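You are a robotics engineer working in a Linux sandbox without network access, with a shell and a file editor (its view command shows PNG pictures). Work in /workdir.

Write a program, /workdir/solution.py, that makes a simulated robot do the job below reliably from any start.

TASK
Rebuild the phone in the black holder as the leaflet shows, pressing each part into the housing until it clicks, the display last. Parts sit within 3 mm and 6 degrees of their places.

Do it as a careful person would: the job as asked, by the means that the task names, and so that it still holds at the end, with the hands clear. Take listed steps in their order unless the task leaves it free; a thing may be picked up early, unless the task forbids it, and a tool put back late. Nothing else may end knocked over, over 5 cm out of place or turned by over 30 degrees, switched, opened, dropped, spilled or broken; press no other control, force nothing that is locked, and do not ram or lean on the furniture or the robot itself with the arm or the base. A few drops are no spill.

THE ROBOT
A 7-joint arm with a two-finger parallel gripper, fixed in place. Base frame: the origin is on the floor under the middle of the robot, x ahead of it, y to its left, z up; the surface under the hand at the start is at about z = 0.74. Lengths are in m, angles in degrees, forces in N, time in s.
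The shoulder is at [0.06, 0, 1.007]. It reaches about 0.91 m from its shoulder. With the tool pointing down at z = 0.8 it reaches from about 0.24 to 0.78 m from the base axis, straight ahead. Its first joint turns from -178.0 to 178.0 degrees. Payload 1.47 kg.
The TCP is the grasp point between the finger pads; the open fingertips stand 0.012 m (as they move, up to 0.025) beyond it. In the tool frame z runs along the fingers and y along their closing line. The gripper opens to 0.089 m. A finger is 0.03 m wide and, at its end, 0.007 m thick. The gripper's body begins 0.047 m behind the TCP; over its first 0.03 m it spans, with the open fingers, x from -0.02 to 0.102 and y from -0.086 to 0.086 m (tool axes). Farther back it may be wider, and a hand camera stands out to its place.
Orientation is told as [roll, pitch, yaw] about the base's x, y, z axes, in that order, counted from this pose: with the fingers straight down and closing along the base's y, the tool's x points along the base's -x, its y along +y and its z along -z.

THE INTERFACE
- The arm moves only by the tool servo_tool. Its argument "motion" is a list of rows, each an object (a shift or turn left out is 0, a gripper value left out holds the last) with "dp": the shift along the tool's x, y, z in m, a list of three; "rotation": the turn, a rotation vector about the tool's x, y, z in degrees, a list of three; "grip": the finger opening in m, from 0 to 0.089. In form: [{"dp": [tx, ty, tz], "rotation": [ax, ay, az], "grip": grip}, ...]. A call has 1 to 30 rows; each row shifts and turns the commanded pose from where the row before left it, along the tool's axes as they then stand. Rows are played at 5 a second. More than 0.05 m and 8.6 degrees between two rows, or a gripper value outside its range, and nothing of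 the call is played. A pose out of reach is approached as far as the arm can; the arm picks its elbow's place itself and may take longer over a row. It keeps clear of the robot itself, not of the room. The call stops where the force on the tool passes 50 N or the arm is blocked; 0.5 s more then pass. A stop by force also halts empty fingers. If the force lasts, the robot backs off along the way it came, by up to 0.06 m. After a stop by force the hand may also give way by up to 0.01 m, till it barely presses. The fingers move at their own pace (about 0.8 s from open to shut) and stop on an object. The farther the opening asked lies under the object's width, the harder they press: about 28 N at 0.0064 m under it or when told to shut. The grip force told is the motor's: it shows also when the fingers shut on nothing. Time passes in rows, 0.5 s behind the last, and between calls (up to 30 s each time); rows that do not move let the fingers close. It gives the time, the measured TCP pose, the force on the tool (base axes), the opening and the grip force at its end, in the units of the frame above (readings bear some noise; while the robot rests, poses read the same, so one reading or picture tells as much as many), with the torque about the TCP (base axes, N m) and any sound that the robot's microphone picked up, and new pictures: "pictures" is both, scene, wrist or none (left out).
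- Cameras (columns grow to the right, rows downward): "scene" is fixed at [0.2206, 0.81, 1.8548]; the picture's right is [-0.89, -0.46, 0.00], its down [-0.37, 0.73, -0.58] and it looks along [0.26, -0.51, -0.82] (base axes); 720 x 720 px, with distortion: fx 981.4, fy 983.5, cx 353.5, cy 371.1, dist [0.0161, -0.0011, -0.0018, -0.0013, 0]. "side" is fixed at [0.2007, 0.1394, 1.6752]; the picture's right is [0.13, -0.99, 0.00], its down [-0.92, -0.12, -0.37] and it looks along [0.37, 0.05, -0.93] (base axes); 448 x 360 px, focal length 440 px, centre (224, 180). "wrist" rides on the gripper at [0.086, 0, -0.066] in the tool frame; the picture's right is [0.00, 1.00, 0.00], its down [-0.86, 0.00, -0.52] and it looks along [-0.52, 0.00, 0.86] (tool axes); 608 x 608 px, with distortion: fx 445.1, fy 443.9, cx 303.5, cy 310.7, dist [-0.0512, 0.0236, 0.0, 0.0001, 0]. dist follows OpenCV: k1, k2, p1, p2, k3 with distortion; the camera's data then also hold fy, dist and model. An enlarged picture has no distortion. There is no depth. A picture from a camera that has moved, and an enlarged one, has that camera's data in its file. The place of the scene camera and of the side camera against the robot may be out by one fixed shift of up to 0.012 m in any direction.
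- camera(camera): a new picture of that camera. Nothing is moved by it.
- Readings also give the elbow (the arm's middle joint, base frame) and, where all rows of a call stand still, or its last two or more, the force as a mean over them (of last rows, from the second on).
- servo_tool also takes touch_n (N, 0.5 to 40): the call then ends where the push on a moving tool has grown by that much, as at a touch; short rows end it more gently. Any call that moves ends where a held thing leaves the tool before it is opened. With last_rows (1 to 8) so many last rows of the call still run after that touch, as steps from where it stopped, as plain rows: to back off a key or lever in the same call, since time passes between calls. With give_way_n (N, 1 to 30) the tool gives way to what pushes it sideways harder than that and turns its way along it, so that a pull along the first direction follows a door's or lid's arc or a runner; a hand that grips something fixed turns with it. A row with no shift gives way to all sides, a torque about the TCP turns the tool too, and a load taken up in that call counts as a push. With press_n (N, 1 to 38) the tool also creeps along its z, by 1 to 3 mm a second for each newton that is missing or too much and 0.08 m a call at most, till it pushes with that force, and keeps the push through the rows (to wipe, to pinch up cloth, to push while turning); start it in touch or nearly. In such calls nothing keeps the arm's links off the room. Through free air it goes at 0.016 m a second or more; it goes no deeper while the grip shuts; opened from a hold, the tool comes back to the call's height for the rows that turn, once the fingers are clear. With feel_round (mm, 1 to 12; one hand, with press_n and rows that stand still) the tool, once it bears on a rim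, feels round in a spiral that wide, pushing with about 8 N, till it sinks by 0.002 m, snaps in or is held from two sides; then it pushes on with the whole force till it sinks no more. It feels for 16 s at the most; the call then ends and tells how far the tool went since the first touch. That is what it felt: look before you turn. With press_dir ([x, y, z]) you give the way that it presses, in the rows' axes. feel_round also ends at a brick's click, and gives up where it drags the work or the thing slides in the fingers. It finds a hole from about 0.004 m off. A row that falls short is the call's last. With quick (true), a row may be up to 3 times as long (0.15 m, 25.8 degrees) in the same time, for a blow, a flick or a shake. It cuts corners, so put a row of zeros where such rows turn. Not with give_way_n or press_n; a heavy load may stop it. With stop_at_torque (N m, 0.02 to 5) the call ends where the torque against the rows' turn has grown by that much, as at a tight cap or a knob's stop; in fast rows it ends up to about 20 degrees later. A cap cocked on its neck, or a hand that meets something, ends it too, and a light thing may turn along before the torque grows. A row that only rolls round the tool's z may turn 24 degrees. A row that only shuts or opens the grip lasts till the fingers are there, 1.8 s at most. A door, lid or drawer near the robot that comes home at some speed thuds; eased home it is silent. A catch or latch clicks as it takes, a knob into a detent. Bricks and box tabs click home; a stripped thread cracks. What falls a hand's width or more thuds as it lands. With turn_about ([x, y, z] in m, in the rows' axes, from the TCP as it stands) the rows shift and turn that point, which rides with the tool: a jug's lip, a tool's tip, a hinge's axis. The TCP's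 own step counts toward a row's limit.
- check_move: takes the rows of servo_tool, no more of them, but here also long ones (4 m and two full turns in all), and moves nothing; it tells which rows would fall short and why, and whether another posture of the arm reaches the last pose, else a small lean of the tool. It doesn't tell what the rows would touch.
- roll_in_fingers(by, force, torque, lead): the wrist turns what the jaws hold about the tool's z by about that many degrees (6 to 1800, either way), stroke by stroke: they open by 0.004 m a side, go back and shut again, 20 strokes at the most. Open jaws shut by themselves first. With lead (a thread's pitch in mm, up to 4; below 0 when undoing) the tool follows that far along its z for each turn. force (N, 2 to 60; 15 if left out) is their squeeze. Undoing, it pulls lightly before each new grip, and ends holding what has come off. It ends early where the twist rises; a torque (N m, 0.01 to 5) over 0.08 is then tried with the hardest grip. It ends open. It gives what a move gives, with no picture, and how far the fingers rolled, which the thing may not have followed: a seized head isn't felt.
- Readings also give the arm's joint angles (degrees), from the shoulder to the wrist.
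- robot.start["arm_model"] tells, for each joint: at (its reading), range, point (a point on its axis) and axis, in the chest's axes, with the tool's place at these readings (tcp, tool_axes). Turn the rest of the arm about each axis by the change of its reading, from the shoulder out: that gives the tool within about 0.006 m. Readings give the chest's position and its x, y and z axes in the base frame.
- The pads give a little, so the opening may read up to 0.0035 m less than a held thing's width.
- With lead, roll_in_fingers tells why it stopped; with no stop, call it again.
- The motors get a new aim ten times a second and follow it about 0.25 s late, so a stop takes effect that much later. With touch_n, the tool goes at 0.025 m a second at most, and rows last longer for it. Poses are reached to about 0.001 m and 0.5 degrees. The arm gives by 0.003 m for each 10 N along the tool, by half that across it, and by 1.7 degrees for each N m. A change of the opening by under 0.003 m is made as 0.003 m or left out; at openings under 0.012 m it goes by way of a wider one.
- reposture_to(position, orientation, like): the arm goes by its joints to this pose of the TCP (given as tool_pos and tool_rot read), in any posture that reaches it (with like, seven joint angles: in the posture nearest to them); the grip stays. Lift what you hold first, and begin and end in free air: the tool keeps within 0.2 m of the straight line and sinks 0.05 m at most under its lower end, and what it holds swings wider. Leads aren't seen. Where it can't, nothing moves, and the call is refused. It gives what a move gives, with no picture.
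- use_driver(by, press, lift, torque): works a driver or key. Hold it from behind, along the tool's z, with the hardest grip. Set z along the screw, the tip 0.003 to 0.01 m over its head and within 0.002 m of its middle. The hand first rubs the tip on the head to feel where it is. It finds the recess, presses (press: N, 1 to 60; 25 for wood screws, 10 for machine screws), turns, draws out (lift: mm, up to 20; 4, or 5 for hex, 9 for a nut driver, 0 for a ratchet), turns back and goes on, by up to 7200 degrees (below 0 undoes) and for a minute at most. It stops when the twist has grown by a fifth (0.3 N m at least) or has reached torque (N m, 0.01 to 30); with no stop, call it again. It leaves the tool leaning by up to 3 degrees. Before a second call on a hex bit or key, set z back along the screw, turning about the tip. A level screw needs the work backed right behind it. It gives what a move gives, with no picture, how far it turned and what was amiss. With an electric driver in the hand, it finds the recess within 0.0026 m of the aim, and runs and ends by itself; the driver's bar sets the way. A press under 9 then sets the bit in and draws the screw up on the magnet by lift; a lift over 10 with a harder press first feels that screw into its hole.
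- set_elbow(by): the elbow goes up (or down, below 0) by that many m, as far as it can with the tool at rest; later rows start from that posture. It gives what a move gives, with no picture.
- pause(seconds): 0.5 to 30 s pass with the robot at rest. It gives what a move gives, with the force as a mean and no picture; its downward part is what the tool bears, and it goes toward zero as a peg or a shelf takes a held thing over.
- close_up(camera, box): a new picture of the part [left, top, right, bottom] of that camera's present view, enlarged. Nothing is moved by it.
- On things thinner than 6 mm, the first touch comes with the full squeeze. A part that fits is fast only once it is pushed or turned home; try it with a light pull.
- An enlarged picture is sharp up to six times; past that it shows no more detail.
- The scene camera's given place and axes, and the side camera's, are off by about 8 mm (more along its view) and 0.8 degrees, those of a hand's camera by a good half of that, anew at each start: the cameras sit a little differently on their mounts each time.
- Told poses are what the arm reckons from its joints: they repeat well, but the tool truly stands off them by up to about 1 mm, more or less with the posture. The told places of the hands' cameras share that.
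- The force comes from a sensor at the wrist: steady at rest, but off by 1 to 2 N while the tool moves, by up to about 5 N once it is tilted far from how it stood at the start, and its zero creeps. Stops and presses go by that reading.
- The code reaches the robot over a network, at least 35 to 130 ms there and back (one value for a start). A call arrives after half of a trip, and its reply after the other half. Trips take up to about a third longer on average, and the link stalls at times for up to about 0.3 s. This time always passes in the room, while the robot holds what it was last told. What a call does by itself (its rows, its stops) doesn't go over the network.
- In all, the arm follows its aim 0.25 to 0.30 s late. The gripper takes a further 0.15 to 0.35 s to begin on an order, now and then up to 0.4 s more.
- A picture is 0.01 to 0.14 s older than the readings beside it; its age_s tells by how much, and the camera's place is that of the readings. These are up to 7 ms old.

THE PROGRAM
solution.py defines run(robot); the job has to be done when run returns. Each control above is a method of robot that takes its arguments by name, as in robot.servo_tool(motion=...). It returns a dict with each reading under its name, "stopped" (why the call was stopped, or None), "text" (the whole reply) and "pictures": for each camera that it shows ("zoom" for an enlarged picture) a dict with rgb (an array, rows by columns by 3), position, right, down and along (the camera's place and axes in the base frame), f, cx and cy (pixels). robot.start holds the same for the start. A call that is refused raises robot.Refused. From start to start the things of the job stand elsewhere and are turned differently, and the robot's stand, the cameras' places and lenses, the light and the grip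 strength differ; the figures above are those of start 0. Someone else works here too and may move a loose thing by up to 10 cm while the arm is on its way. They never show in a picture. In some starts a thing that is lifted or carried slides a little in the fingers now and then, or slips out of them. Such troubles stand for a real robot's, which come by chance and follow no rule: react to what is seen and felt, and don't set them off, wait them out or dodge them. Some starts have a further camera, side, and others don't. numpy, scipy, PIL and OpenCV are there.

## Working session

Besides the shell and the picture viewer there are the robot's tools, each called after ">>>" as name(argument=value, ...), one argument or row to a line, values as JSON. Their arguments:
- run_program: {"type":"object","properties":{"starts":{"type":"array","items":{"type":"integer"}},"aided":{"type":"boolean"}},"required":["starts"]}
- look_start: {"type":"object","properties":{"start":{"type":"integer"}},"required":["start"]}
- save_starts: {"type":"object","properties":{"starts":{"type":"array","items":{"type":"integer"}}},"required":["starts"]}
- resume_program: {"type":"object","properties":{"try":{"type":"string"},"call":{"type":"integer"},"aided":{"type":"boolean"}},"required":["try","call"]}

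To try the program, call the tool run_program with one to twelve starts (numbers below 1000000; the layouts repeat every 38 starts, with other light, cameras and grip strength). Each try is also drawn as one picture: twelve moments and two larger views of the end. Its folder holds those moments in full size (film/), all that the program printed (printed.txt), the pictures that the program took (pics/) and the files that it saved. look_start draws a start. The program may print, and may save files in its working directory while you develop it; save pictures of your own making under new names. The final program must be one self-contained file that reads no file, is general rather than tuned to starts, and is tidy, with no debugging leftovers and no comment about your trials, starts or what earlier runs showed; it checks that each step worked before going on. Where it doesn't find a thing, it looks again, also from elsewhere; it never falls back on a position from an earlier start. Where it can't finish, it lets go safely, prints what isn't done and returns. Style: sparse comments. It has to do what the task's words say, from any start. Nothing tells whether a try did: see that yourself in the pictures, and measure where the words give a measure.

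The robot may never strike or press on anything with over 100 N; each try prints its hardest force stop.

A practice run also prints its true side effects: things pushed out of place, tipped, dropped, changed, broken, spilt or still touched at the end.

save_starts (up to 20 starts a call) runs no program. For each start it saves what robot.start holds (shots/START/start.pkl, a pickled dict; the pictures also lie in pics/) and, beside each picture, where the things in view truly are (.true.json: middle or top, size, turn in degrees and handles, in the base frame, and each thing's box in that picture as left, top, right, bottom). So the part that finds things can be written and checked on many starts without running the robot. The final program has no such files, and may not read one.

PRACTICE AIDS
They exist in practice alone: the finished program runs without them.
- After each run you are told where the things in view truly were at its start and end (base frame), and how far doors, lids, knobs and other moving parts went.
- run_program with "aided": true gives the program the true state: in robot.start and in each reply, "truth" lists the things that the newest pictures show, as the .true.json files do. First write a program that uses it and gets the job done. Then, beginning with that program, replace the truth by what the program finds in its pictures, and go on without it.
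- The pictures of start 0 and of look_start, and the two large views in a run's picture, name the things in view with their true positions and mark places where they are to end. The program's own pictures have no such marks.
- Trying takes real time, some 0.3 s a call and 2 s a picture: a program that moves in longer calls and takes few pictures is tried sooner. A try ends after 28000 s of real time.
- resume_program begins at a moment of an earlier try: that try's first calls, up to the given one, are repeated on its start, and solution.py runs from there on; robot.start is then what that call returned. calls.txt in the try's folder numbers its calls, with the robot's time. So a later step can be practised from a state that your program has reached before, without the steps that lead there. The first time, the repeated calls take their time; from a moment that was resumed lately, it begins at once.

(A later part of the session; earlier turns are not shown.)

>>> run_program(
  starts=[1,4,5,6,9,10,11,19,23,26,28,29],
  aided=true,
)

```text
start 1: the program ran to its end; ended at 630 s after 457 calls; force stops 0; side effects: none; picture: runs/043_start1/film.png
truly, at the start (base frame, m): phone housing middle [0.463, -0.533, 0.755], turned -156.0 degrees; main board middle [0.609, -0.479, 0.754], turned -156.0 degrees; flat battery middle [0.582, -0.526, 0.752], turned 55.0 degrees; main camera middle [0.037, -0.645, 0.754], turned -167.0 degrees; earpiece middle [0.028, -0.576, 0.754], turned -177.0 degrees; selfie camera middle [-0.017, -0.652, 0.754], turned -178.0 degrees; loudspeaker middle [0.097, -0.481, 0.754], turned -168.0 degrees; charging module middle [0.028, -0.49, 0.754], turned -179.0 degrees; vibration motor middle [-0.026, -0.583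, 0.754], turned -173.0 degrees; shield can middle [0.407, -0.421, 0.753], turned -154.0 degrees; display link middle [0.458, -0.4, 0.753], turned -163.0 degrees; link cover middle [0.509, -0.38, 0.752], turned -155.0 degrees; motor bracket middle [0.565, -0.357, 0.752], turned -162.0 degrees; display panel middle [0.115, -0.605, 0.752], turned -175.0 degrees; large parts board middle [0.516, -0.463, 0.746], turned -158.0 degrees; small parts board middle [0.048, -0.568, 0.746], turned -173.0 degrees
truly, at the end (base frame, m): phone housing middle [0.29, -0.56, 0.757], turned 180.0 degrees; main board middle [0.272, -0.562, 0.758], turned 180.0 degrees; flat battery middle [0.301, -0.562, 0.758], turned 180.0 degrees; main camera middle [0.271, -0.613, 0.758], turned 180.0 degrees; earpiece middle [0.028, -0.576, 0.754], turned -177.0 degrees; selfie camera middle [-0.017, -0.652, 0.754], turned -178.0 degrees; loudspeaker middle [0.097, -0.481, 0.754], turned -168.0 degrees; charging module middle [0.028, -0.49, 0.754], turned -179.0 degrees; vibration motor middle [-0.026, -0.583, 0.754], turned -173.0 degrees; shield can middle [0.407, -0.421, 0.753], turned -154.0 degrees; display link middle [0.464, -0.407, 0.748], turned -169.0 degrees; link cover middle [0.509, -0.38, 0.752], turned -155.0 degrees; motor bracket middle [0.565, -0.357, 0.752], turned -162.0 degrees; display panel middle [0.115, -0.605, 0.752], turned -175.0 degrees; large parts board middle [0.516, -0.463, 0.746], turned -158.0 degrees; short parts board middle [0.802, -0.505, 0.749], turned 180.0 degrees

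start 4: the program ran to its end; ended at 869 s after 656 calls; force stops 0; side effects: none; picture: runs/043_start4/film.png
truly, at the start (base frame, m): phone housing middle [0.647, 0.33, 0.755], turned -72.0 degrees; main board middle [0.609, 0.481, 0.754], turned -72.0 degrees; flat battery middle [0.731, 0.545, 0.742], turned -159.0 degrees; main camera middle [0.549, -0.039, 0.754], turned -116.0 degrees; earpiece middle [0.49, -0.002, 0.754], turned -126.0 degrees; selfie camera middle [0.52, -0.086, 0.754], turned -127.0 degrees; loudspeaker middle [0.46, 0.111, 0.754], turned -117.0 degrees; charging module middle [0.423, 0.052, 0.754], turned -128.0 degrees; vibration motor middle [0.46, -0.048, 0.754], turned -122.0 degrees; shield can middle [0.53, 0.286, 0.753], turned -70.0 degrees; display link middle [0.515, 0.339, 0.753], turned -79.0 degrees; link cover middle [0.499, 0.391, 0.752], turned -71.0 degrees; motor bracket middle [0.483, 0.449, 0.752], turned -78.0 degrees; display panel middle [0.567, 0.046, 0.752], turned -124.0 degrees; large parts board middle [0.583, 0.39, 0.746], turned -74.0 degrees; small parts board middle [0.496, 0.018, 0.746], turned -122.0 degrees
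truly, at the end (base frame, m): phone housing middle [0.61, 0.19, 0.757], turned -90.0 degrees; main board middle [0.613, 0.173, 0.758], turned -90.0 degrees; flat battery middle [0.613, 0.202, 0.758], turned -90.0 degrees; main camera middle [0.664, 0.171, 0.758], turned -90.0 degrees; earpiece middle [0.49, -0.002, 0.754], turned -126.0 degrees; selfie camera middle [0.52, -0.086, 0.754], turned -127.0 degrees; loudspeaker middle [0.46, 0.111, 0.754], turned -117.0 degrees; charging module middle [0.423, 0.052, 0.754], turned -128.0 degrees; vibration motor middle [0.46, -0.048, 0.754], turned -122.0 degrees; shield can middle [0.53, 0.285, 0.753], turned -70.0 degrees; display link middle [0.641, 0.172, 0.761], turned -90.0 degrees; link cover middle [0.499, 0.391, 0.752], turned -71.0 degrees; motor bracket middle [0.482, 0.448, 0.752], turned -78.0 degrees; display panel middle [0.567, 0.046, 0.752], turned -124.0 degrees; phone leaflet middle [0.875, 0.183, 0.873], turned -92.0 degrees; small parts board middle [0.496, 0.018, 0.746], turned -122.0 degrees

start 5: the program ran to its end; ended at 966 s after 649 calls; force stops 0; side effects: none; picture: runs/043_start5/film.png
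truly, at the start (base frame, m): phone housing middle [0.288, -0.617, 0.755], turned -179.0 degrees; main board middle [0.443, -0.626, 0.754], turned -179.0 degrees; flat battery middle [0.253, -0.297, 0.742], turned 77.0 degrees; main camera middle [-0.011, -0.645, 0.754], turned -159.0 degrees; earpiece middle [-0.029, -0.577, 0.754], turned -169.0 degrees; selfie camera middle [-0.064, -0.659, 0.754], turned -170.0 degrees; loudspeaker middle [0.026, -0.474, 0.754], turned -160.0 degrees; charging module middle [-0.042, -0.492, 0.754], turned -171.0 degrees; vibration motor middle [-0.082, -0.591, 0.754], turned -165.0 degrees; shield can middle [0.282, -0.492, 0.753], turned -177.0 degrees; display link middle [0.337, -0.493, 0.753], turned 174.0 degrees; link cover middle [0.391, -0.495, 0.752], turned -179.0 degrees; motor bracket middle [0.451, -0.496, 0.752], turned 175.0 degrees; display panel middle [0.061, -0.594, 0.752], turned -167.0 degrees; large parts board middle [0.365, -0.574, 0.746], turned 179.0 degrees; small parts board middle [-0.011, -0.567, 0.746], turned -165.0 degrees
truly, at the end (base frame, m): phone housing middle [0.19, -0.56, 0.757], turned -180.0 degrees; main board middle [0.173, -0.562, 0.758], turned 180.0 degrees; flat battery middle [0.202, -0.562, 0.758], turned 180.0 degrees; main camera middle [0.171, -0.613, 0.758], turned 179.0 degrees; earpiece middle [-0.029, -0.577, 0.754], turned -169.0 degrees; selfie camera middle [-0.064, -0.659, 0.754], turned -170.0 degrees; loudspeaker middle [0.026, -0.474, 0.754], turned -160.0 degrees; charging module middle [-0.042, -0.492, 0.754], turned -171.0 degrees; vibration motor middle [-0.082, -0.591, 0.754], turned -165.0 degrees; shield can middle [0.282, -0.491, 0.753], turned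 -178.0 degrees; display link middle [0.172, -0.59, 0.761], turned -179.0 degrees; link cover middle [0.392, -0.495, 0.752], turned -179.0 degrees; motor bracket middle [0.45, -0.496, 0.752], turned 174.0 degrees; display panel middle [0.061, -0.594, 0.752], turned -167.0 degrees; small parts board middle [-0.011, -0.567, 0.746], turned -165.0 degrees; phone leaflet middle [0.19, -0.829, 0.873], turned 180.0 degrees

start 6: the program ran to its end; ended at 882 s after 688 calls; force stops 0; side effects: none; picture: runs/043_start6/film.png
truly, at the start (base frame, m): phone housing middle [0.622, 0.38, 0.755], turned -71.0 degrees; main board middle [0.581, 0.53, 0.754], turned -71.0 degrees; flat battery middle [0.433, 0.53, 0.75], turned -133.0 degrees; main camera middle [0.655, -0.04, 0.754], turned -93.0 degrees; earpiece middle [0.586, -0.029, 0.754], turned -103.0 degrees; selfie camera middle [0.646, -0.095, 0.754], turned -104.0 degrees; loudspeaker middle [0.515, 0.063, 0.754], turned -94.0 degrees; charging module middle [0.503, -0.006, 0.754], turned -105.0 degrees; vibration motor middle [0.577, -0.083, 0.754], turned -99.0 degrees; shield can middle [0.505, 0.334, 0.753], turned -69.0 degrees; display link middle [0.489, 0.386, 0.753], turned -78.0 degrees; link cover middle [0.473, 0.439, 0.752], turned -70.0 degrees; motor bracket middle [0.456, 0.496, 0.752], turned -75.0 degrees; display panel middle [0.638, 0.045, 0.752], turned -101.0 degrees; large parts board middle [0.557, 0.439, 0.746], turned -73.0 degrees; phone clip middle [0.516, 0.638, 0.788], turned -90.0 degrees
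truly, at the end (base frame, m): phone housing middle [0.61, 0.19, 0.757], turned -90.0 degrees; main board middle [0.613, 0.172, 0.758], turned -90.0 degrees; flat battery middle [0.613, 0.201, 0.758], turned -90.0 degrees; main camera middle [0.664, 0.171, 0.758], turned -90.0 degrees; earpiece middle [0.586, -0.029, 0.754], turned -103.0 degrees; selfie camera middle [0.646, -0.095, 0.754], turned -104.0 degrees; loudspeaker middle [0.515, 0.063, 0.754], turned -94.0 degrees; charging module middle [0.503, -0.006, 0.754], turned -105.0 degrees; vibration motor middle [0.577, -0.083, 0.754], turned -99.0 degrees; shield can middle [0.505, 0.334, 0.753], turned -69.0 degrees; display link middle [0.64, 0.173, 0.761], turned -87.0 degrees; link cover middle [0.473, 0.439, 0.752], turned -70.0 degrees; motor bracket middle [0.456, 0.496, 0.752], turned -75.0 degrees; display panel middle [0.638, 0.045, 0.752], turned -101.0 degrees; phone leaflet middle [0.856, 0.248, 0.873], turned -87.0 degrees; small parts board middle [0.584, -0.009, 0.746], turned -99.0 degrees

start 9: the program ran to its end; ended at 880 s after 677 calls; force stops 0; side effects: none; picture: runs/043_start9/film.png
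truly, at the start (base frame, m): phone housing middle [0.711, 0.354, 0.755], turned -79.0 degrees; main board middle [0.692, 0.507, 0.754], turned -79.0 degrees; flat battery middle [0.548, 0.417, 0.751], turned -98.0 degrees; main camera middle [0.706, -0.042, 0.754], turned -89.0 degrees; earpiece middle [0.636, -0.036, 0.754], turned -99.0 degrees; selfie camera middle [0.701, -0.097, 0.754], turned -100.0 degrees; loudspeaker middle [0.558, 0.051, 0.754], turned -90.0 degrees; charging module middle [0.552, -0.019, 0.754], turned -101.0 degrees; vibration motor middle [0.632, -0.091, 0.754], turned -95.0 degrees; shield can middle [0.589, 0.324, 0.753], turned -77.0 degrees; display link middle [0.581, 0.379, 0.753], turned -86.0 degrees; link cover middle [0.573, 0.433, 0.753], turned -80.0 degrees; motor bracket middle [0.563, 0.492, 0.752], turned -85.0 degrees; display panel middle [0.683, 0.042, 0.752], turned -97.0 degrees; small parts board middle [0.633, -0.016, 0.746], turned -95.0 degrees
truly, at the end (base frame, m): phone housing middle [0.66, 0.19, 0.757], turned -90.0 degrees; main board middle [0.662, 0.172, 0.758], turned -90.0 degrees; flat battery middle [0.662, 0.201, 0.758], turned -90.0 degrees; main camera middle [0.713, 0.17, 0.758], turned -92.0 degrees; earpiece middle [0.636, -0.036, 0.754], turned -99.0 degrees; selfie camera middle [0.701, -0.097, 0.754], turned -100.0 degrees; loudspeaker middle [0.558, 0.051, 0.754], turned -90.0 degrees; charging module middle [0.552, -0.019, 0.754], turned -101.0 degrees; vibration motor middle [0.632, -0.091, 0.754], turned -95.0 degrees; shield can middle [0.589, 0.324, 0.753], turned -77.0 degrees; display link middle [0.69, 0.172, 0.761], turned -91.0 degrees; link cover middle [0.573, 0.433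, 0.752], turned -80.0 degrees; motor bracket middle [0.563, 0.492, 0.752], turned -85.0 degrees; display panel middle [0.683, 0.042, 0.752], turned -97.0 degrees; phone leaflet middle [0.919, 0.136, 0.873], turned -91.0 degrees; small parts board middle [0.633, -0.016, 0.746], turned -95.0 degrees

start 10: the program ran to its end; ended at 517 s after 378 calls; force stops 0; side effects: none; picture: runs/043_start10/film.png
truly, at the start (base frame, m): phone housing middle [0.713, 0.057, 0.755], turned -90.0 degrees; main board middle [0.723, 0.211, 0.754], turned -90.0 degrees; flat battery middle [0.609, 0.293, 0.744], turned 7.0 degrees; main camera middle [0.637, -0.302, 0.754], turned -93.0 degrees; earpiece middle [0.568, -0.291, 0.754], turned -103.0 degrees; selfie camera middle [0.628, -0.356, 0.754], turned -104.0 degrees; loudspeaker middle [0.497, -0.198, 0.754], turned -94.0 degrees; charging module middle [0.486, -0.267, 0.754], turned -105.0 degrees; vibration motor middle [0.559, -0.345, 0.754], turned -99.0 degrees; shield can middle [0.587, 0.05, 0.753], turned -88.0 degrees; display link middle [0.589, 0.105, 0.753], turned -97.0 degrees; link cover middle [0.591, 0.16, 0.752], turned -89.0 degrees; motor bracket middle [0.593, 0.22, 0.752], turned -96.0 degrees; display panel middle [0.621, -0.216, 0.752], turned -101.0 degrees; small parts board middle [0.566, -0.27, 0.746], turned -99.0 degrees; large parts board middle [0.67, 0.133, 0.746], turned -92.0 degrees
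truly, at the end (base frame, m): phone housing middle [0.66, -0.06, 0.757], turned -90.0 degrees; main board middle [0.663, -0.077, 0.758], turned -90.0 degrees; flat battery middle [0.663, -0.048, 0.758], turned -90.0 degrees; main camera middle [0.714, -0.079, 0.758], turned -89.0 degrees; earpiece middle [0.568, -0.291, 0.754], turned -103.0 degrees; selfie camera middle [0.628, -0.356, 0.754], turned -104.0 degrees; loudspeaker middle [0.497, -0.198, 0.754], turned -94.0 degrees; charging module middle [0.486, -0.267, 0.754], turned -105.0 degrees; vibration motor middle [0.559, -0.345, 0.754], turned -99.0 degrees; shield can middle [0.587, 0.05, 0.753], turned -88.0 degrees; display link middle [0.611, 0.116, 0.748], turned 29.0 degrees; link cover middle [0.591, 0.16, 0.752], turned -89.0 degrees; motor bracket middle [0.593, 0.22, 0.752], turned -96.0 degrees; display panel middle [0.621, -0.216, 0.752], turned -101.0 degrees; large parts board middle [0.67, 0.133, 0.746], turned -92.0 degrees; phone clip middle [0.566, 0.388, 0.788], turned -90.0 degrees

start 11: the program ran to its end; ended at 1130 s after 731 calls; force stops 0; side effects: none; picture: runs/043_start11/film.png
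truly, at the start (base frame, m): phone housing middle [0.384, -0.525, 0.755], turned -167.0 degrees; main board middle [0.537, -0.501, 0.754], turned -167.0 degrees; flat battery middle [0.607, -0.474, 0.745], turned 123.0 degrees; main camera middle [-0.012, -0.524, 0.754], turned 158.0 degrees; earpiece middle [0.021, -0.462, 0.754], turned 148.0 degrees; selfie camera middle [-0.061, -0.498, 0.754], turned 147.0 degrees; loudspeaker middle [0.131, -0.424, 0.754], turned 157.0 degrees; charging module middle [0.069, -0.392, 0.754], turned 146.0 degrees; vibration motor middle [-0.028, -0.436, 0.754], turned 152.0 degrees; shield can middle [0.351, -0.404, 0.753], turned -165.0 degrees; display link middle [0.405, -0.394, 0.753], turned -174.0 degrees; link cover middle [0.459, -0.384, 0.752], turned -166.0 degrees; motor bracket middle [0.518, -0.372, 0.752], turned -173.0 degrees; display panel middle [0.075, -0.536, 0.752], turned 150.0 degrees; small parts board middle [0.041, -0.467, 0.746], turned 152.0 degrees; red cased phone middle [-0.375, -0.576, 0.797], turned -180.0 degrees
truly, at the end (base frame, m): phone housing middle [0.24, -0.56, 0.757], turned 180.0 degrees; main board middle [0.222, -0.562, 0.758], turned 180.0 degrees; flat battery middle [0.251, -0.562, 0.758], turned 180.0 degrees; main camera middle [0.22, -0.613, 0.758], turned 180.0 degrees; earpiece middle [0.021, -0.462, 0.754], turned 148.0 degrees; selfie camera middle [-0.061, -0.498, 0.754], turned 147.0 degrees; loudspeaker middle [0.131, -0.425, 0.754], turned 157.0 degrees; charging module middle [0.069, -0.392, 0.754], turned 146.0 degrees; vibration motor middle [-0.028, -0.436, 0.754], turned 152.0 degrees; shield can middle [0.351, -0.404, 0.753], turned -165.0 degrees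; display link middle [0.222, -0.59, 0.761], turned 179.0 degrees; link cover middle [0.459, -0.384, 0.752], turned -166.0 degrees; motor bracket middle [0.518, -0.372, 0.752], turned -173.0 degrees; display panel middle [0.075, -0.536, 0.752], turned 150.0 degrees; phone leaflet middle [0.33, -0.77, 0.873], turned 172.0 degrees; small parts board middle [0.041, -0.467, 0.746], turned 152.0 degrees

start 19: the program ran to its end; ended at 955 s after 674 calls; force stops 0; side effects: none; picture: runs/043_start19/film.png
truly, at the start (base frame, m): phone housing middle [0.684, 0.01, 0.755], turned -87.0 degrees; main board middle [0.686, 0.165, 0.754], turned -87.0 degrees; flat battery middle [0.433, -0.02, 0.742], turned -21.0 degrees; main camera middle [0.634, -0.323, 0.754], turned -80.0 degrees; earpiece middle [0.564, -0.328, 0.754], turned -90.0 degrees; selfie camera middle [0.638, -0.378, 0.754], turned -91.0 degrees; loudspeaker middle [0.474, -0.255, 0.754], turned -81.0 degrees; charging module middle [0.479, -0.324, 0.754], turned -92.0 degrees; vibration motor middle [0.568, -0.383, 0.754], turned -86.0 degrees; shield can middle [0.559, -0.003, 0.753], turned -85.0 degrees; display link middle [0.558, 0.052, 0.753], turned -94.0 degrees; link cover middle [0.557, 0.107, 0.752], turned -86.0 degrees; motor bracket middle [0.555, 0.167, 0.752], turned -93.0 degrees; display panel middle [0.598, -0.244, 0.752], turned -88.0 degrees; small parts board middle [0.558, -0.309, 0.746], turned -86.0 degrees
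truly, at the end (base frame, m): phone housing middle [0.61, -0.109, 0.757], turned -90.0 degrees; main board middle [0.612, -0.127, 0.758], turned -90.0 degrees; flat battery middle [0.612, -0.098, 0.758], turned -90.0 degrees; main camera middle [0.663, -0.129, 0.758], turned -90.0 degrees; earpiece middle [0.564, -0.328, 0.754], turned -90.0 degrees; selfie camera middle [0.638, -0.378, 0.754], turned -91.0 degrees; loudspeaker middle [0.474, -0.255, 0.754], turned -81.0 degrees; charging module middle [0.479, -0.324, 0.754], turned -92.0 degrees; vibration motor middle [0.568, -0.383, 0.754], turned -86.0 degrees; shield can middle [0.558, -0.003, 0.753], turned -85.0 degrees; display link middle [0.642, -0.127, 0.761], turned -86.0 degrees; link cover middle [0.556, 0.107, 0.752], turned -86.0 degrees; motor bracket middle [0.555, 0.167, 0.752], turned -93.0 degrees; display panel middle [0.598, -0.244, 0.752], turned -88.0 degrees; phone leaflet middle [0.879, -0.11, 0.873], turned -90.0 degrees; small parts board middle [0.558, -0.309, 0.746], turned -86.0 degrees

start 23: the program ran to its end; ended at 412 s after 299 calls; force stops 0; side effects: none; picture: runs/043_start23/film.png
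truly, at the start (base frame, m): phone housing middle [0.621, 0.331, 0.755], turned -65.0 degrees; main board middle [0.565, 0.475, 0.754], turned -65.0 degrees; flat battery middle [0.361, 0.413, 0.744], turned 70.0 degrees; main camera middle [0.663, -0.077, 0.754], turned -106.0 degrees; earpiece middle [0.598, -0.051, 0.754], turned -116.0 degrees; selfie camera middle [0.643, -0.128, 0.754], turned -117.0 degrees; loudspeaker middle [0.549, 0.055, 0.754], turned -107.0 degrees; charging module middle [0.523, -0.01, 0.754], turned -118.0 degrees; vibration motor middle [0.578, -0.102, 0.754], turned -112.0 degrees; shield can middle [0.51, 0.273, 0.753], turned -63.0 degrees; display link middle [0.488, 0.323, 0.753], turned -72.0 degrees; link cover middle [0.467, 0.374, 0.752], turned -64.0 degrees; motor bracket middle [0.443, 0.429, 0.752], turned -71.0 degrees; display panel middle [0.666, 0.01, 0.752], turned -114.0 degrees; green wide plug middle [0.432, -0.363, 0.744], turned -90.0 degrees; green narrow plug middle [0.432, -0.407, 0.744], turned -90.0 degrees
truly, at the end (base frame, m): phone housing middle [0.61, 0.19, 0.757], turned -90.0 degrees; main board middle [0.613, 0.172, 0.758], turned -90.0 degrees; flat battery middle [0.613, 0.201, 0.758], turned -90.0 degrees; main camera middle [0.664, 0.171, 0.758], turned -89.0 degrees; earpiece middle [0.598, -0.051, 0.754], turned -116.0 degrees; selfie camera middle [0.643, -0.128, 0.754], turned -117.0 degrees; loudspeaker middle [0.549, 0.055, 0.754], turned -107.0 degrees; charging module middle [0.523, -0.01, 0.754], turned -118.0 degrees; vibration motor middle [0.578, -0.102, 0.754], turned -112.0 degrees; shield can middle [0.51, 0.273, 0.753], turned -63.0 degrees; display link middle [0.486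, 0.323, 0.753], turned -80.0 degrees; link cover middle [0.467, 0.374, 0.752], turned -64.0 degrees; motor bracket middle [0.443, 0.429, 0.752], turned -71.0 degrees; display panel middle [0.666, 0.01, 0.752], turned -114.0 degrees; large parts board middle [0.55, 0.382, 0.746], turned -67.0 degrees; phone clip middle [0.516, 0.638, 0.788], turned -90.0 degrees

start 26: the program ran to its end; ended at 916 s after 679 calls; force stops 0; side effects: none; picture: runs/043_start26/film.png
truly, at the start (base frame, m): phone housing middle [0.35, -0.513, 0.755], turned -157.0 degrees; main board middle [0.497, -0.464, 0.754], turned -157.0 degrees; flat battery middle [0.445, -0.385, 0.751], turned 166.0 degrees; main camera middle [-0.015, -0.539, 0.754], turned 173.0 degrees; earpiece middle [0.001, -0.47, 0.754], turned 163.0 degrees; selfie camera middle [-0.069, -0.526, 0.754], turned 162.0 degrees; loudspeaker middle [0.098, -0.406, 0.754], turned 172.0 degrees; charging module middle [0.03, -0.39, 0.754], turned 161.0 degrees; vibration motor middle [-0.053, -0.458, 0.754], turned 167.0 degrees; shield can middle [0.297, -0.4, 0.753], turned -155.0 degrees; display link middle [0.348, -0.38, 0.753], turned -164.0 degrees; link cover middle [0.4, -0.361, 0.752], turned -156.0 degrees; motor bracket middle [0.456, -0.34, 0.752], turned -163.0 degrees; display panel middle [0.072, -0.528, 0.752], turned 165.0 degrees; small parts board middle [0.021, -0.47, 0.746], turned 167.0 degrees; large parts board middle [0.405, -0.445, 0.746], turned -159.0 degrees
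truly, at the end (base frame, m): phone housing middle [0.19, -0.56, 0.757], turned 180.0 degrees; main board middle [0.172, -0.563, 0.758], turned 180.0 degrees; flat battery middle [0.201, -0.563, 0.758], turned 180.0 degrees; main camera middle [0.17, -0.614, 0.758], turned 179.0 degrees; earpiece middle [0.001, -0.47, 0.754], turned 163.0 degrees; selfie camera middle [-0.069, -0.526, 0.754], turned 162.0 degrees; loudspeaker middle [0.098, -0.406, 0.754], turned 172.0 degrees; charging module middle [0.03, -0.39, 0.754], turned 161.0 degrees; vibration motor middle [-0.053, -0.458, 0.754], turned 167.0 degrees; shield can middle [0.297, -0.399, 0.753], turned -156.0 degrees; display link middle [0.172, -0.591, 0.761], turned -180.0 degrees; link cover middle [0.4, -0.361, 0.752], turned -157.0 degrees; motor bracket middle [0.456, -0.34, 0.752], turned -164.0 degrees; display panel middle [0.072, -0.528, 0.752], turned 165.0 degrees; phone leaflet middle [0.208, -0.799, 0.873], turned -175.0 degrees; small parts board middle [0.021, -0.47, 0.746], turned 167.0 degrees

start 28: the program ran to its end; ended at 914 s after 685 calls; force stops 0; side effects: none; picture: runs/043_start28/film.png
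truly, at the start (base frame, m): phone housing middle [0.712, 0.338, 0.755], turned -58.0 degrees; main board middle [0.64, 0.475, 0.754], turned -58.0 degrees; flat battery middle [0.626, 0.501, 0.751], turned 110.0 degrees; main camera middle [0.718, -0.121, 0.754], turned -91.0 degrees; earpiece middle [0.648, -0.112, 0.754], turned -101.0 degrees; selfie camera middle [0.71, -0.176, 0.754], turned -102.0 degrees; loudspeaker middle [0.574, -0.022, 0.754], turned -92.0 degrees; charging module middle [0.565, -0.092, 0.754], turned -103.0 degrees; vibration motor middle [0.641, -0.167, 0.754], turned -97.0 degrees; shield can middle [0.608, 0.267, 0.753], turned -56.0 degrees; display link middle [0.581, 0.315, 0.753], turned -65.0 degrees; link cover middle [0.554, 0.363, 0.752], turned -57.0 degrees; motor bracket middle [0.524, 0.415, 0.752], turned -64.0 degrees; display panel middle [0.698, -0.036, 0.752], turned -99.0 degrees; phone clip middle [0.566, 0.588, 0.788], turned -90.0 degrees; red button middle [0.57, 0.636, 0.749], turned -90.0 degrees
truly, at the end (base frame, m): phone housing middle [0.66, 0.141, 0.757], turned -90.0 degrees; main board middle [0.662, 0.123, 0.758], turned -90.0 degrees; flat battery middle [0.662, 0.152, 0.758], turned -90.0 degrees; main camera middle [0.713, 0.121, 0.758], turned -90.0 degrees; earpiece middle [0.648, -0.112, 0.754], turned -101.0 degrees; selfie camera middle [0.71, -0.176, 0.754], turned -102.0 degrees; loudspeaker middle [0.574, -0.022, 0.754], turned -92.0 degrees; charging module middle [0.565, -0.092, 0.754], turned -103.0 degrees; vibration motor middle [0.641, -0.167, 0.754], turned -97.0 degrees; shield can middle [0.608, 0.267, 0.753], turned -57.0 degrees; display link middle [0.69, 0.123, 0.761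], turned -89.0 degrees; link cover middle [0.553, 0.363, 0.752], turned -57.0 degrees; motor bracket middle [0.524, 0.415, 0.752], turned -64.0 degrees; display panel middle [0.698, -0.036, 0.752], turned -99.0 degrees; phone leaflet middle [0.924, 0.148, 0.873], turned -90.0 degrees; small parts board middle [0.646, -0.092, 0.746], turned -97.0 degrees

start 29: the program ran to its end; ended at 666 s after 501 calls; force stops 0; side effects: none; picture: runs/043_start29/film.png
truly, at the start (base frame, m): phone housing middle [0.69, 0.28, 0.755], turned -63.0 degrees; main board middle [0.628, 0.423, 0.754], turned -63.0 degrees; flat battery middle [0.638, 0.01, 0.757], turned 180.0 degrees; main camera middle [0.708, -0.129, 0.754], turned -92.0 degrees; earpiece middle [0.639, -0.119, 0.754], turned -102.0 degrees; selfie camera middle [0.7, -0.183, 0.754], turned -103.0 degrees; loudspeaker middle [0.566, -0.028, 0.754], turned -93.0 degrees; charging module middle [0.556, -0.097, 0.754], turned -104.0 degrees; vibration motor middle [0.631, -0.174, 0.754], turned -98.0 degrees; shield can middle [0.581, 0.218, 0.753], turned -61.0 degrees; display link middle [0.558, 0.268, 0.753], turned -70.0 degrees; link cover middle [0.534, 0.317, 0.752], turned -62.0 degrees; motor bracket middle [0.509, 0.372, 0.752], turned -69.0 degrees; display panel middle [0.69, -0.044, 0.752], turned -100.0 degrees
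truly, at the end (base frame, m): phone housing middle [0.66, 0.09, 0.757], turned -90.0 degrees; main board middle [0.663, 0.072, 0.758], turned -90.0 degrees; flat battery middle [0.663, 0.101, 0.758], turned -90.0 degrees; main camera middle [0.714, 0.071, 0.758], turned -90.0 degrees; earpiece middle [0.639, -0.119, 0.754], turned -102.0 degrees; selfie camera middle [0.7, -0.183, 0.754], turned -103.0 degrees; loudspeaker middle [0.566, -0.028, 0.754], turned -93.0 degrees; charging module middle [0.556, -0.097, 0.754], turned -104.0 degrees; vibration motor middle [0.631, -0.174, 0.754], turned -98.0 degrees; shield can middle [0.581, 0.218, 0.753], turned -61.0 degrees; display link middle [0.69, 0.073, 0.761], turned -85.0 degrees; link cover middle [0.534, 0.317, 0.752], turned -62.0 degrees; motor bracket middle [0.509, 0.372, 0.752], turned -69.0 degrees; display panel middle [0.69, -0.044, 0.752], turned -100.0 degrees; phone leaflet middle [0.902, 0.061, 0.873], turned -90.0 degrees; small parts board middle [0.637, -0.099, 0.746], turned -98.0 degrees
```

```bash
cd /workdir && grep 'X laid\|X open\|X repick\|TROUBLE\|CRASH' runs/043*/log.txt | cut -c1-220
```

```text
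runs/043_start1/log.txt:[125 c89 p31] TROUBLE the housing slipped out
runs/043_start1/log.txt:[156 c108 p34] TROUBLE the housing had to be pushed into the open
runs/043_start1/log.txt:[179 c120 p35] TROUBLE the housing had to be pushed into the open
runs/043_start1/log.txt:[213 c140 p38] TROUBLE the housing slipped out
runs/043_start1/log.txt:[215 c143 p39] TROUBLE the housing did not go in
runs/043_start1/log.txt:[239 c161 p41] TROUBLE the housing slipped out
runs/043_start1/log.txt:[477 c347 p82] X open 8.7 0.0
runs/043_start1/log.txt:[480 c350 p83] X laid 2.7 0.4 [-0.08, 0.43, -0.0, -0.0, 0.0, 1.74] False
runs/043_start1/log.txt:[559 c411 p93] X laid 2.7 4 [0.34, 0.24, 0.0, 0.0, 0.0, 0.11] False
runs/043_start10/log.txt:[334 c254 p64] X open 8.7 0.0
runs/043_start10/log.txt:[337 c257 p65] X laid 2.7 0.4 [-0.37, -0.32, 0.0, 0.0, -0.0, 2.54] False
runs/043_start10/log.txt:[442 c328 p75] X laid 2.7 4 [-0.11, 0.75, -0.0, 0.0, -0.0, 0.95] False
runs/043_start11/log.txt:[364 c256 p67] X open 8.9 1.1
runs/043_start11/log.txt:[368 c260 p68] X laid 2.7 0.4 [0.09, -0.11, -0.0, -0.0, -0.0, 4.26] False
runs/043_start11/log.txt:[504 c346 p79] X laid 2.7 4 [-0.42, 0.31, -0.0, 0.0, -0.0, 1.05] False
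runs/043_start11/log.txt:[600 c402 p88] X open 8.9 0.8
runs/043_start11/log.txt:[609 c409 p89] X laid 3.3 0.4 [-0.59, -0.12, 0.0, -0.0, 0.0, 1.86] False
runs/043_start11/log.txt:[713 c474 p101] X laid 3.3 4 [-0.36, 0.2, 0.0, -0.0, 0.0, -1.41] False
runs/043_start11/log.txt:[814 c534 p110] X open 8.9 0.0
runs/043_start11/log.txt:[816 c537 p111] X laid 2.7 0.4 [-0.08, 0.29, -0.0, -0.0, -0.0, 1.94] False
runs/043_start11/log.txt:[925 c607 p121] X laid 2.7 4 [-0.03, 0.28, 0.0, 0.0, -0.0, -2.38] False
runs/043_start11/log.txt:[1010 c660 p130] X open 10.1 0.0
runs/043_start11/log.txt:[1015 c665 p131] X laid 3.3 0.4 [-0.27, 0.34, 0.0, -0.0, 0.0, 3.66] False
runs/043_start11/log.txt:[1120 c727 p141] X laid 3.3 4 [-0.7, -0.61, 0.0, -0.0, 0.0, -0.48] False
runs/043_start19/log.txt:[282 c215 p64] X open 8.8 0.1
runs/043_start19/log.txt:[285 c218 p65] X laid 3.3 0.4 [-0.27, -0.33, 0.0, -0.0, 0.0, 0.2] False
runs/043_start19/log.txt:[382 c284 p75] X laid 3.3 4 [-0.68, -0.02, 0.0, -0.0, 0.0, 0.09] False
runs/043_start19/log.txt:[472 c345 p84] X open 9.2 0.0
runs/043_start19/log.txt:[475 c348 p85] X laid 2.7 0.4 [-0.03, 0.65, -0.0, 0.0, -0.0, -0.05] False
runs/043_start19/log.txt:[578 c417 p95] X laid 2.7 4 [-0.56, 0.63, -0.0, -0.0, -0.0, -0.22] False
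runs/043_start19/log.txt:[666 c474 p104] X open 8.4 0.0
runs/043_start19/log.txt:[669 c477 p105] X laid 3.3 0.4 [-0.4, -0.04, 0.0, -0.0, 0.0, -0.19] False
runs/043_start19/log.txt:[754 c536 p115] X laid 3.3 4 [-1.01, -0.02, 0.0, -0.0, 0.0, 1.26] False
runs/043_start19/log.txt:[844 c597 p125] X open 9.2 0.1
runs/043_start19/log.txt:[847 c600 p126] X laid 2.7 0.4 [-0.2, -0.25, -0.0, 0.0, -0.0, -1.99] False
runs/043_start19/log.txt:[947 c671 p138] X laid 2.7 4 [-0.52, 1.22, -0.0, 0.0, -0.0, 3.36] False
runs/043_start23/log.txt:[323 c246 p64] X laid 2.7 4 [0.54, -2.14, 0.0, 0.0, -0.0, 0.52] False
runs/043_start26/log.txt:[332 c249 p65] X laid 2.7 4 [0.18, -0.57, 0.0, 0.0, -0.0, 1.23] False
runs/043_start26/log.txt:[409 c306 p74] X open 9.6 0.3
runs/043_start26/log.txt:[412 c309 p75] X laid 3.3 0.4 [0.58, -0.23, 0.0, 0.0, -0.0, -1.85] False
runs/043_start26/log.txt:[489 c366 p85] X laid 3.3 4 [0.9, 0.25, 0.0, 0.0, -0.0, -0.21] False
runs/043_start26/log.txt:[572 c423 p94] X open 8.7 0.0
runs/043_start26/log.txt:[575 c426 p95] X laid 2.7 0.4 [0.2, -0.14, 0.0, 0.0, -0.0, 1.77] False
runs/043_start26/log.txt:[659 c490 p106] X laid 2.7 4 [0.57, -0.48, 0.0, 0.0, -0.0, 0.19] False
runs/043_start26/log.txt:[746 c555 p116] X open 14.4 0.1
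runs/043_start26/log.txt:[748 c558 p117] X laid 3.3 0.4 [1.1, 0.05, 0.0, -0.0, -0.0, 1.11] False
runs/043_start26/log.txt:[824 c614 p127] X laid 3.3 4 [0.8, -0.92, 0.0, -0.0, -0.0, -0.16] False
runs/043_start26/log.txt:[906 c673 p136] X open 8.7 0.0
runs/043_start26/log.txt:[908 c676 p137] X laid 2.7 0.4 [-0.0, 0.62, 0.0, -0.0, -0.0, 0.05] False
runs/043_start28/log.txt:[345 c258 p66] X laid 3.3 4 [1.0, 0.19, 0.0, 0.0, 0.0, 0.25] False
runs/043_start28/log.txt:[417 c314 p75] X open 9.9 0.0
runs/043_start28/log.txt:[420 c317 p76] X laid 2.7 0.4 [0.24, 0.25, 0.0, 0.0, -0.0, 2.36] False
runs/043_start28/log.txt:[509 c384 p86] X laid 2.7 4 [0.08, 0.15, 0.0, 0.0, -0.0, -7.02] False
runs/043_start28/log.txt:[574 c434 p95] X open 8.4 0.2
runs/043_start28/log.txt:[577 c437 p96] X laid 3.3 0.4 [0.52, 0.08, 0.0, 0.0, -0.0, -0.84] False
runs/043_start28/log.txt:[654 c495 p106] X laid 3.3 4 [0.68, 0.02, 0.0, 0.0, -0.0, 0.3] False
runs/043_start28/log.txt:[724 c547 p115] X open 8.4 0.4
runs/043_start28/log.txt:[727 c550 p116] X laid 2.7 0.4 [0.16, 0.28, 0.0, 0.0, -0.0, -0.08] False
runs/043_start28/log.txt:[816 c622 p128] X laid 2.7 4 [0.43, 0.49, 0.0, 0.0, -0.0, 0.82] False
runs/043_start28/log.txt:[904 c679 p137] X open 7.2 0.0
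runs/043_start28/log.txt:[907 c682 p138] X laid 3.3 0.4 [1.09, 0.36, 0.0, 0.0, -0.0, 0.26] False
runs/043_start29/log.txt:[352 c268 p68] X laid 3.3 4 [0.83, -0.4, 0.0, -0.0, -0.0, -0.04] False
runs/043_start29/log.txt:[436 c332 p77] X open 9.2 0.0
runs/043_start29/log.txt:[439 c335 p78] X laid 2.7 0.4 [0.1, 0.34, 0.0, -0.0, -0.0, 0.24] False
runs/043_start29/log.txt:[511 c390 p88] X laid 2.7 4 [0.28, -0.14, 0.0, 0.0, -0.0, 2.04] False
runs/043_start29/log.txt:[582 c444 p97] X open 9.2 0.1
runs/043_start29/log.txt:[585 c447 p98] X laid 3.3 0.4 [0.73, -0.28, 0.0, 0.0, -0.0, 0.11] False
runs/043_start4/log.txt:[170 c127 p42] TROUBLE the battery slipped out
runs/043_start4/log.txt:[344 c254 p66] X laid 3.3 4 [0.73, -0.08, 0.0, 0.0, -0.0, -1.88] False
runs/043_start4/log.txt:[410 c304 p75] X open 9.2 0.2
runs/043_start4/log.txt:[415 c308 p76] X laid 2.7 0.4 [-0.03, -0.2, 0.0, -0.0, -0.0, -0.64] False
runs/043_start4/log.txt:[495 c372 p88] X laid 2.7 4 [0.42, 0.28, 0.0, -0.0, -0.0, -0.63] False
runs/043_start4/log.txt:[559 c421 p97] X open 9.2 0.0
runs/043_start4/log.txt:[562 c424 p98] X laid 3.3 0.4 [0.9, 0.02, 0.0, -0.0, -0.0, -0.41] False
runs/043_start4/log.txt:[635 c477 p108] X laid 3.3 4 [1.23, -0.35, 0.0, -0.0, -0.0, -1.36] False
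runs/043_start4/log.txt:[707 c531 p117] X open 10.0 0.1
runs/043_start4/log.txt:[710 c534 p118] X laid 2.7 0.4 [-0.0, -0.53, 0.0, -0.0, -0.0, -2.24] False
runs/043_start4/log.txt:[790 c598 p129] X laid 2.7 4 [0.55, -0.33, 0.0, 0.0, -0.0, 0.77] False
runs/043_start4/log.txt:[857 c649 p138] X open 9.2 0.1
runs/043_start4/log.txt:[861 c653 p139] X laid 3.3 0.4 [1.14, -0.11, 0.0, -0.0, -0.0, 0.21] False
runs/043_start5/log.txt:[299 c226 p62] X laid 3.3 4 [1.0, -0.16, 0.0, -0.0, -0.0, -0.72] False
runs/043_start5/log.txt:[384 c279 p71] X open 8.4 0.1
runs/043_start5/log.txt:[387 c282 p72] X laid 2.7 0.4 [0.02, 0.2, -0.0, -0.0, -0.0, -4.16] False
runs/043_start5/log.txt:[474 c345 p84] X laid 2.7 4 [0.1, -0.04, 0.0, -0.0, -0.0, 0.31] False
runs/043_start5/log.txt:[556 c397 p93] X open 9.2 0.0
runs/043_start5/log.txt:[558 c400 p94] X laid 3.3 0.4 [-0.73, 0.01, 0.0, 0.0, 0.0, -0.04] False
runs/043_start5/log.txt:[652 c458 p104] X laid 3.3 4 [0.03, 0.09, 0.0, 0.0, 0.0, -1.28] False
runs/043_start5/log.txt:[752 c517 p113] X open 8.4 1.0
runs/043_start5/log.txt:[759 c524 p114] X laid 2.7 0.4 [-0.34, 0.57, -0.0, -0.0, -0.0, -2.26] False
runs/043_start5/log.txt:[872 c590 p124] X laid 2.7 4 [0.19, -0.55, 0.0, -0.0, -0.0, 3.08] False
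runs/043_start5/log.txt:[955 c643 p133] X open 8.4 0.0
runs/043_start5/log.txt:[958 c646 p134] X laid 3.3 0.4 [-0.28, 0.18, 0.0, 0.0, 0.0, 0.68] False
runs/043_start6/log.txt:[319 c256 p69] X laid 2.7 4 [-0.26, 0.9, 0.0, 0.0, -0.0, 1.2] False
runs/043_start6/log.txt:[410 c317 p78] X open 8.8 0.1
runs/043_start6/log.txt:[413 c320 p79] X laid 3.3 0.4 [-0.4, 0.07, 0.0, -0.0, 0.0, 0.33] False
runs/043_start6/log.txt:[492 c379 p89] X laid 3.3 4 [1.25, 0.08, 0.0, 0.0, -0.0, -1.96] False
runs/043_start6/log.txt:[563 c436 p100] X open 9.2 0.1
runs/043_start6/log.txt:[566 c439 p101] X laid 2.7 0.4 [-0.17, 0.39, 0.0, 0.0, -0.0, 1.92] False
runs/043_start6/log.txt:[646 c504 p111] X laid 2.7 4 [0.26, 0.06, 0.0, -0.0, -0.0, 1.3] False
runs/043_start6/log.txt:[715 c556 p120] X open 9.2 0.1
runs/043_start6/log.txt:[717 c559 p121] X laid 3.3 0.4 [1.33, 0.3, 0.0, 0.0, -0.0, -2.6] False
runs/043_start6/log.txt:[795 c622 p133] X laid 3.3 4 [0.27, -0.48, 0.0, 0.0, -0.0, 1.94] False
runs/043_start6/log.txt:[869 c679 p142] X open 9.6 0.0
runs/043_start6/log.txt:[875 c685 p143] X laid 2.7 0.4 [0.06, -0.04, 0.0, 0.0, -0.0, 2.8] False
runs/043_start9/log.txt:[334 c260 p68] X open 9.2 0.2
runs/043_start9/log.txt:[337 c263 p69] X laid 2.7 0.4 [0.17, 0.01, -0.0, 0.0, 0.0, -5.5] False
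runs/043_start9/log.txt:[406 c318 p79] X laid 2.7 4 [-0.08, -0.33, -0.0, -0.0, 0.0, 2.94] False
runs/043_start9/log.txt:[477 c372 p88] X open 9.2 0.1
runs/043_start9/log.txt:[480 c375 p89] X laid 3.3 0.4 [0.6, -0.03, 0.0, 0.0, -0.0, 0.92] False
runs/043_start9/log.txt:[548 c427 p99] X laid 3.3 4 [1.06, -0.36, 0.0, 0.0, -0.0, -1.66] False
runs/043_start9/log.txt:[624 c485 p109] X open 8.8 1.1
runs/043_start9/log.txt:[628 c489 p110] X laid 2.7 0.4 [0.22, 0.14, 0.0, 0.0, -0.0, 3.4] False
runs/043_start9/log.txt:[704 c544 p120] X laid 2.7 4 [0.16, 0.41, 0.0, 0.0, -0.0, 1.84] False
runs/043_start9/log.txt:[779 c601 p129] X open 8.8 1.0
runs/043_start9/log.txt:[783 c605 p130] X laid 3.3 0.4 [0.23, 0.36, 0.0, -0.0, -0.0, -2.39] False
runs/043_start9/log.txt:[873 c674 p140] X laid 3.3 4 [0.4, -0.48, 0.0, 0.0, -0.0, -0.62] False
```

```bash
cd /workdir && cat x5.py && wc -l src/*.py && cat build.py
```

```text
_V = dict(slack=4)
_rel = Job.release
def _release(self, slack):
    if self.held is LINK and slack == 4 and _V['slack'] < 4:
        self.mark_let_go(); self.hand.grip(self.width + _V['slack']); log('X open', self.hand.opening, self.hand.squeeze)
        if self.hand.squeeze > 0.6: self.hand.grip(self.width + 4)
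        self.hand.come_free()
    else: _rel(self, slack)
Job.release = _release
def _rebuild(job):
    global FLIMSY_DEPTH, LINK_PITCH
    h, b = job.hand, job.bench; rng = np.random.default_rng()
    b.survey(); job.persist(job.clear_battery)
    for part in (HOUSING, BOARD, BATTERY, CAMERA): job.persist(job.install, part)
    checkpoint(job, 'display link'); job.clicks = h.clicks; home = None
    V = list(itertools.product((3.3, 2.7), (0.4, 4))); k0 = rng.integers(4)
    for i in range(8):
        FLIMSY_DEPTH, _V['slack'] = V[(k0 + i) % 4]; LINK_PITCH = 0; job.failed = []; job.misses = 0
        job.pick(LINK); pick_style = tuple(to_vector(job.hold).round(1))
        if home is None: home = b.pedestals[-1].pose
        yaw = seating(b, LINK, job.hold, job.width, b.relief(b.seat(LINK), LINK))[1]; job.hold = turn(z=yaw) @ job.hold
        job.lay_in(); h.grip(16)
        seat = b.seat(LINK) @ shift(z=1); pose = b.sight(LINK, seat, 8, LEVEL)
        log('X laid', FLIMSY_DEPTH, _V['slack'], to_vector(inv(seat) @ pose), job.has_clicked(LINK)); b.places[LINK] = pose
        if job.has_clicked(LINK) or i == 7: break
        FLIMSY_DEPTH, LINK_PITCH = 3.3, 36; job.failed = []
        for k in range(3):
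            try: job.pick(LINK, False); break
            except Trouble as t:
                log('X repick', t); job.let_go()
                if job.has_clicked(LINK): return
                b.locate(LINK)
        else: return
        goal = min((home @ turn(z=y) @ job.hold for y in (0, 180)), key=strain)
        job.carry(shift(z=8) @ goal); h.settle(shift(z=5) @ goal, 0.4); h.feel_down(8); _rel(job, 4)
Job.rebuild = _rebuild
_print = print
def print(*a, **k):
    if k or 'CRASH' in str(a): _print(*a, **k)
   86 src/a_geom.py
  147 src/b_parts.py
  248 src/c_view.py
  181 src/d_hand.py
  387 src/e_bench.py
  546 src/f_job.py
 1595 total
"""build.py final | build.py [stop=NAME] [state=RUN:NAME] [exp=FILE]"""
import sys,glob,base64,zlib,pickle,re
src=''.join(open(f).read() for f in sorted(glob.glob('src/*.py')))
if sys.argv[1:]==['final']:
    out=''.join(l for l in src.splitlines(True) if '#DEV' not in l)
else:
    o=dict(a.split('=') for a in sys.argv[1:]); st=''
    if 'state' in o:
        r,n=o['state'].split(':'); raw=open(f'runs/{r}/state_{n}.pkl','rb').read(); st=base64.b64encode(zlib.compress(raw)).decode(); print('resume call',pickle.loads(raw)['n'])
    out=src+open('devlog.py').read()+f"STOP_AT={o.get('stop','').replace('_',' ')!r}\nSTATE={st!r}\n"+(open(o['exp']).read() if 'exp' in o else '')
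compile(out,'solution.py','exec'); open('solution.py','w').write(out)
```

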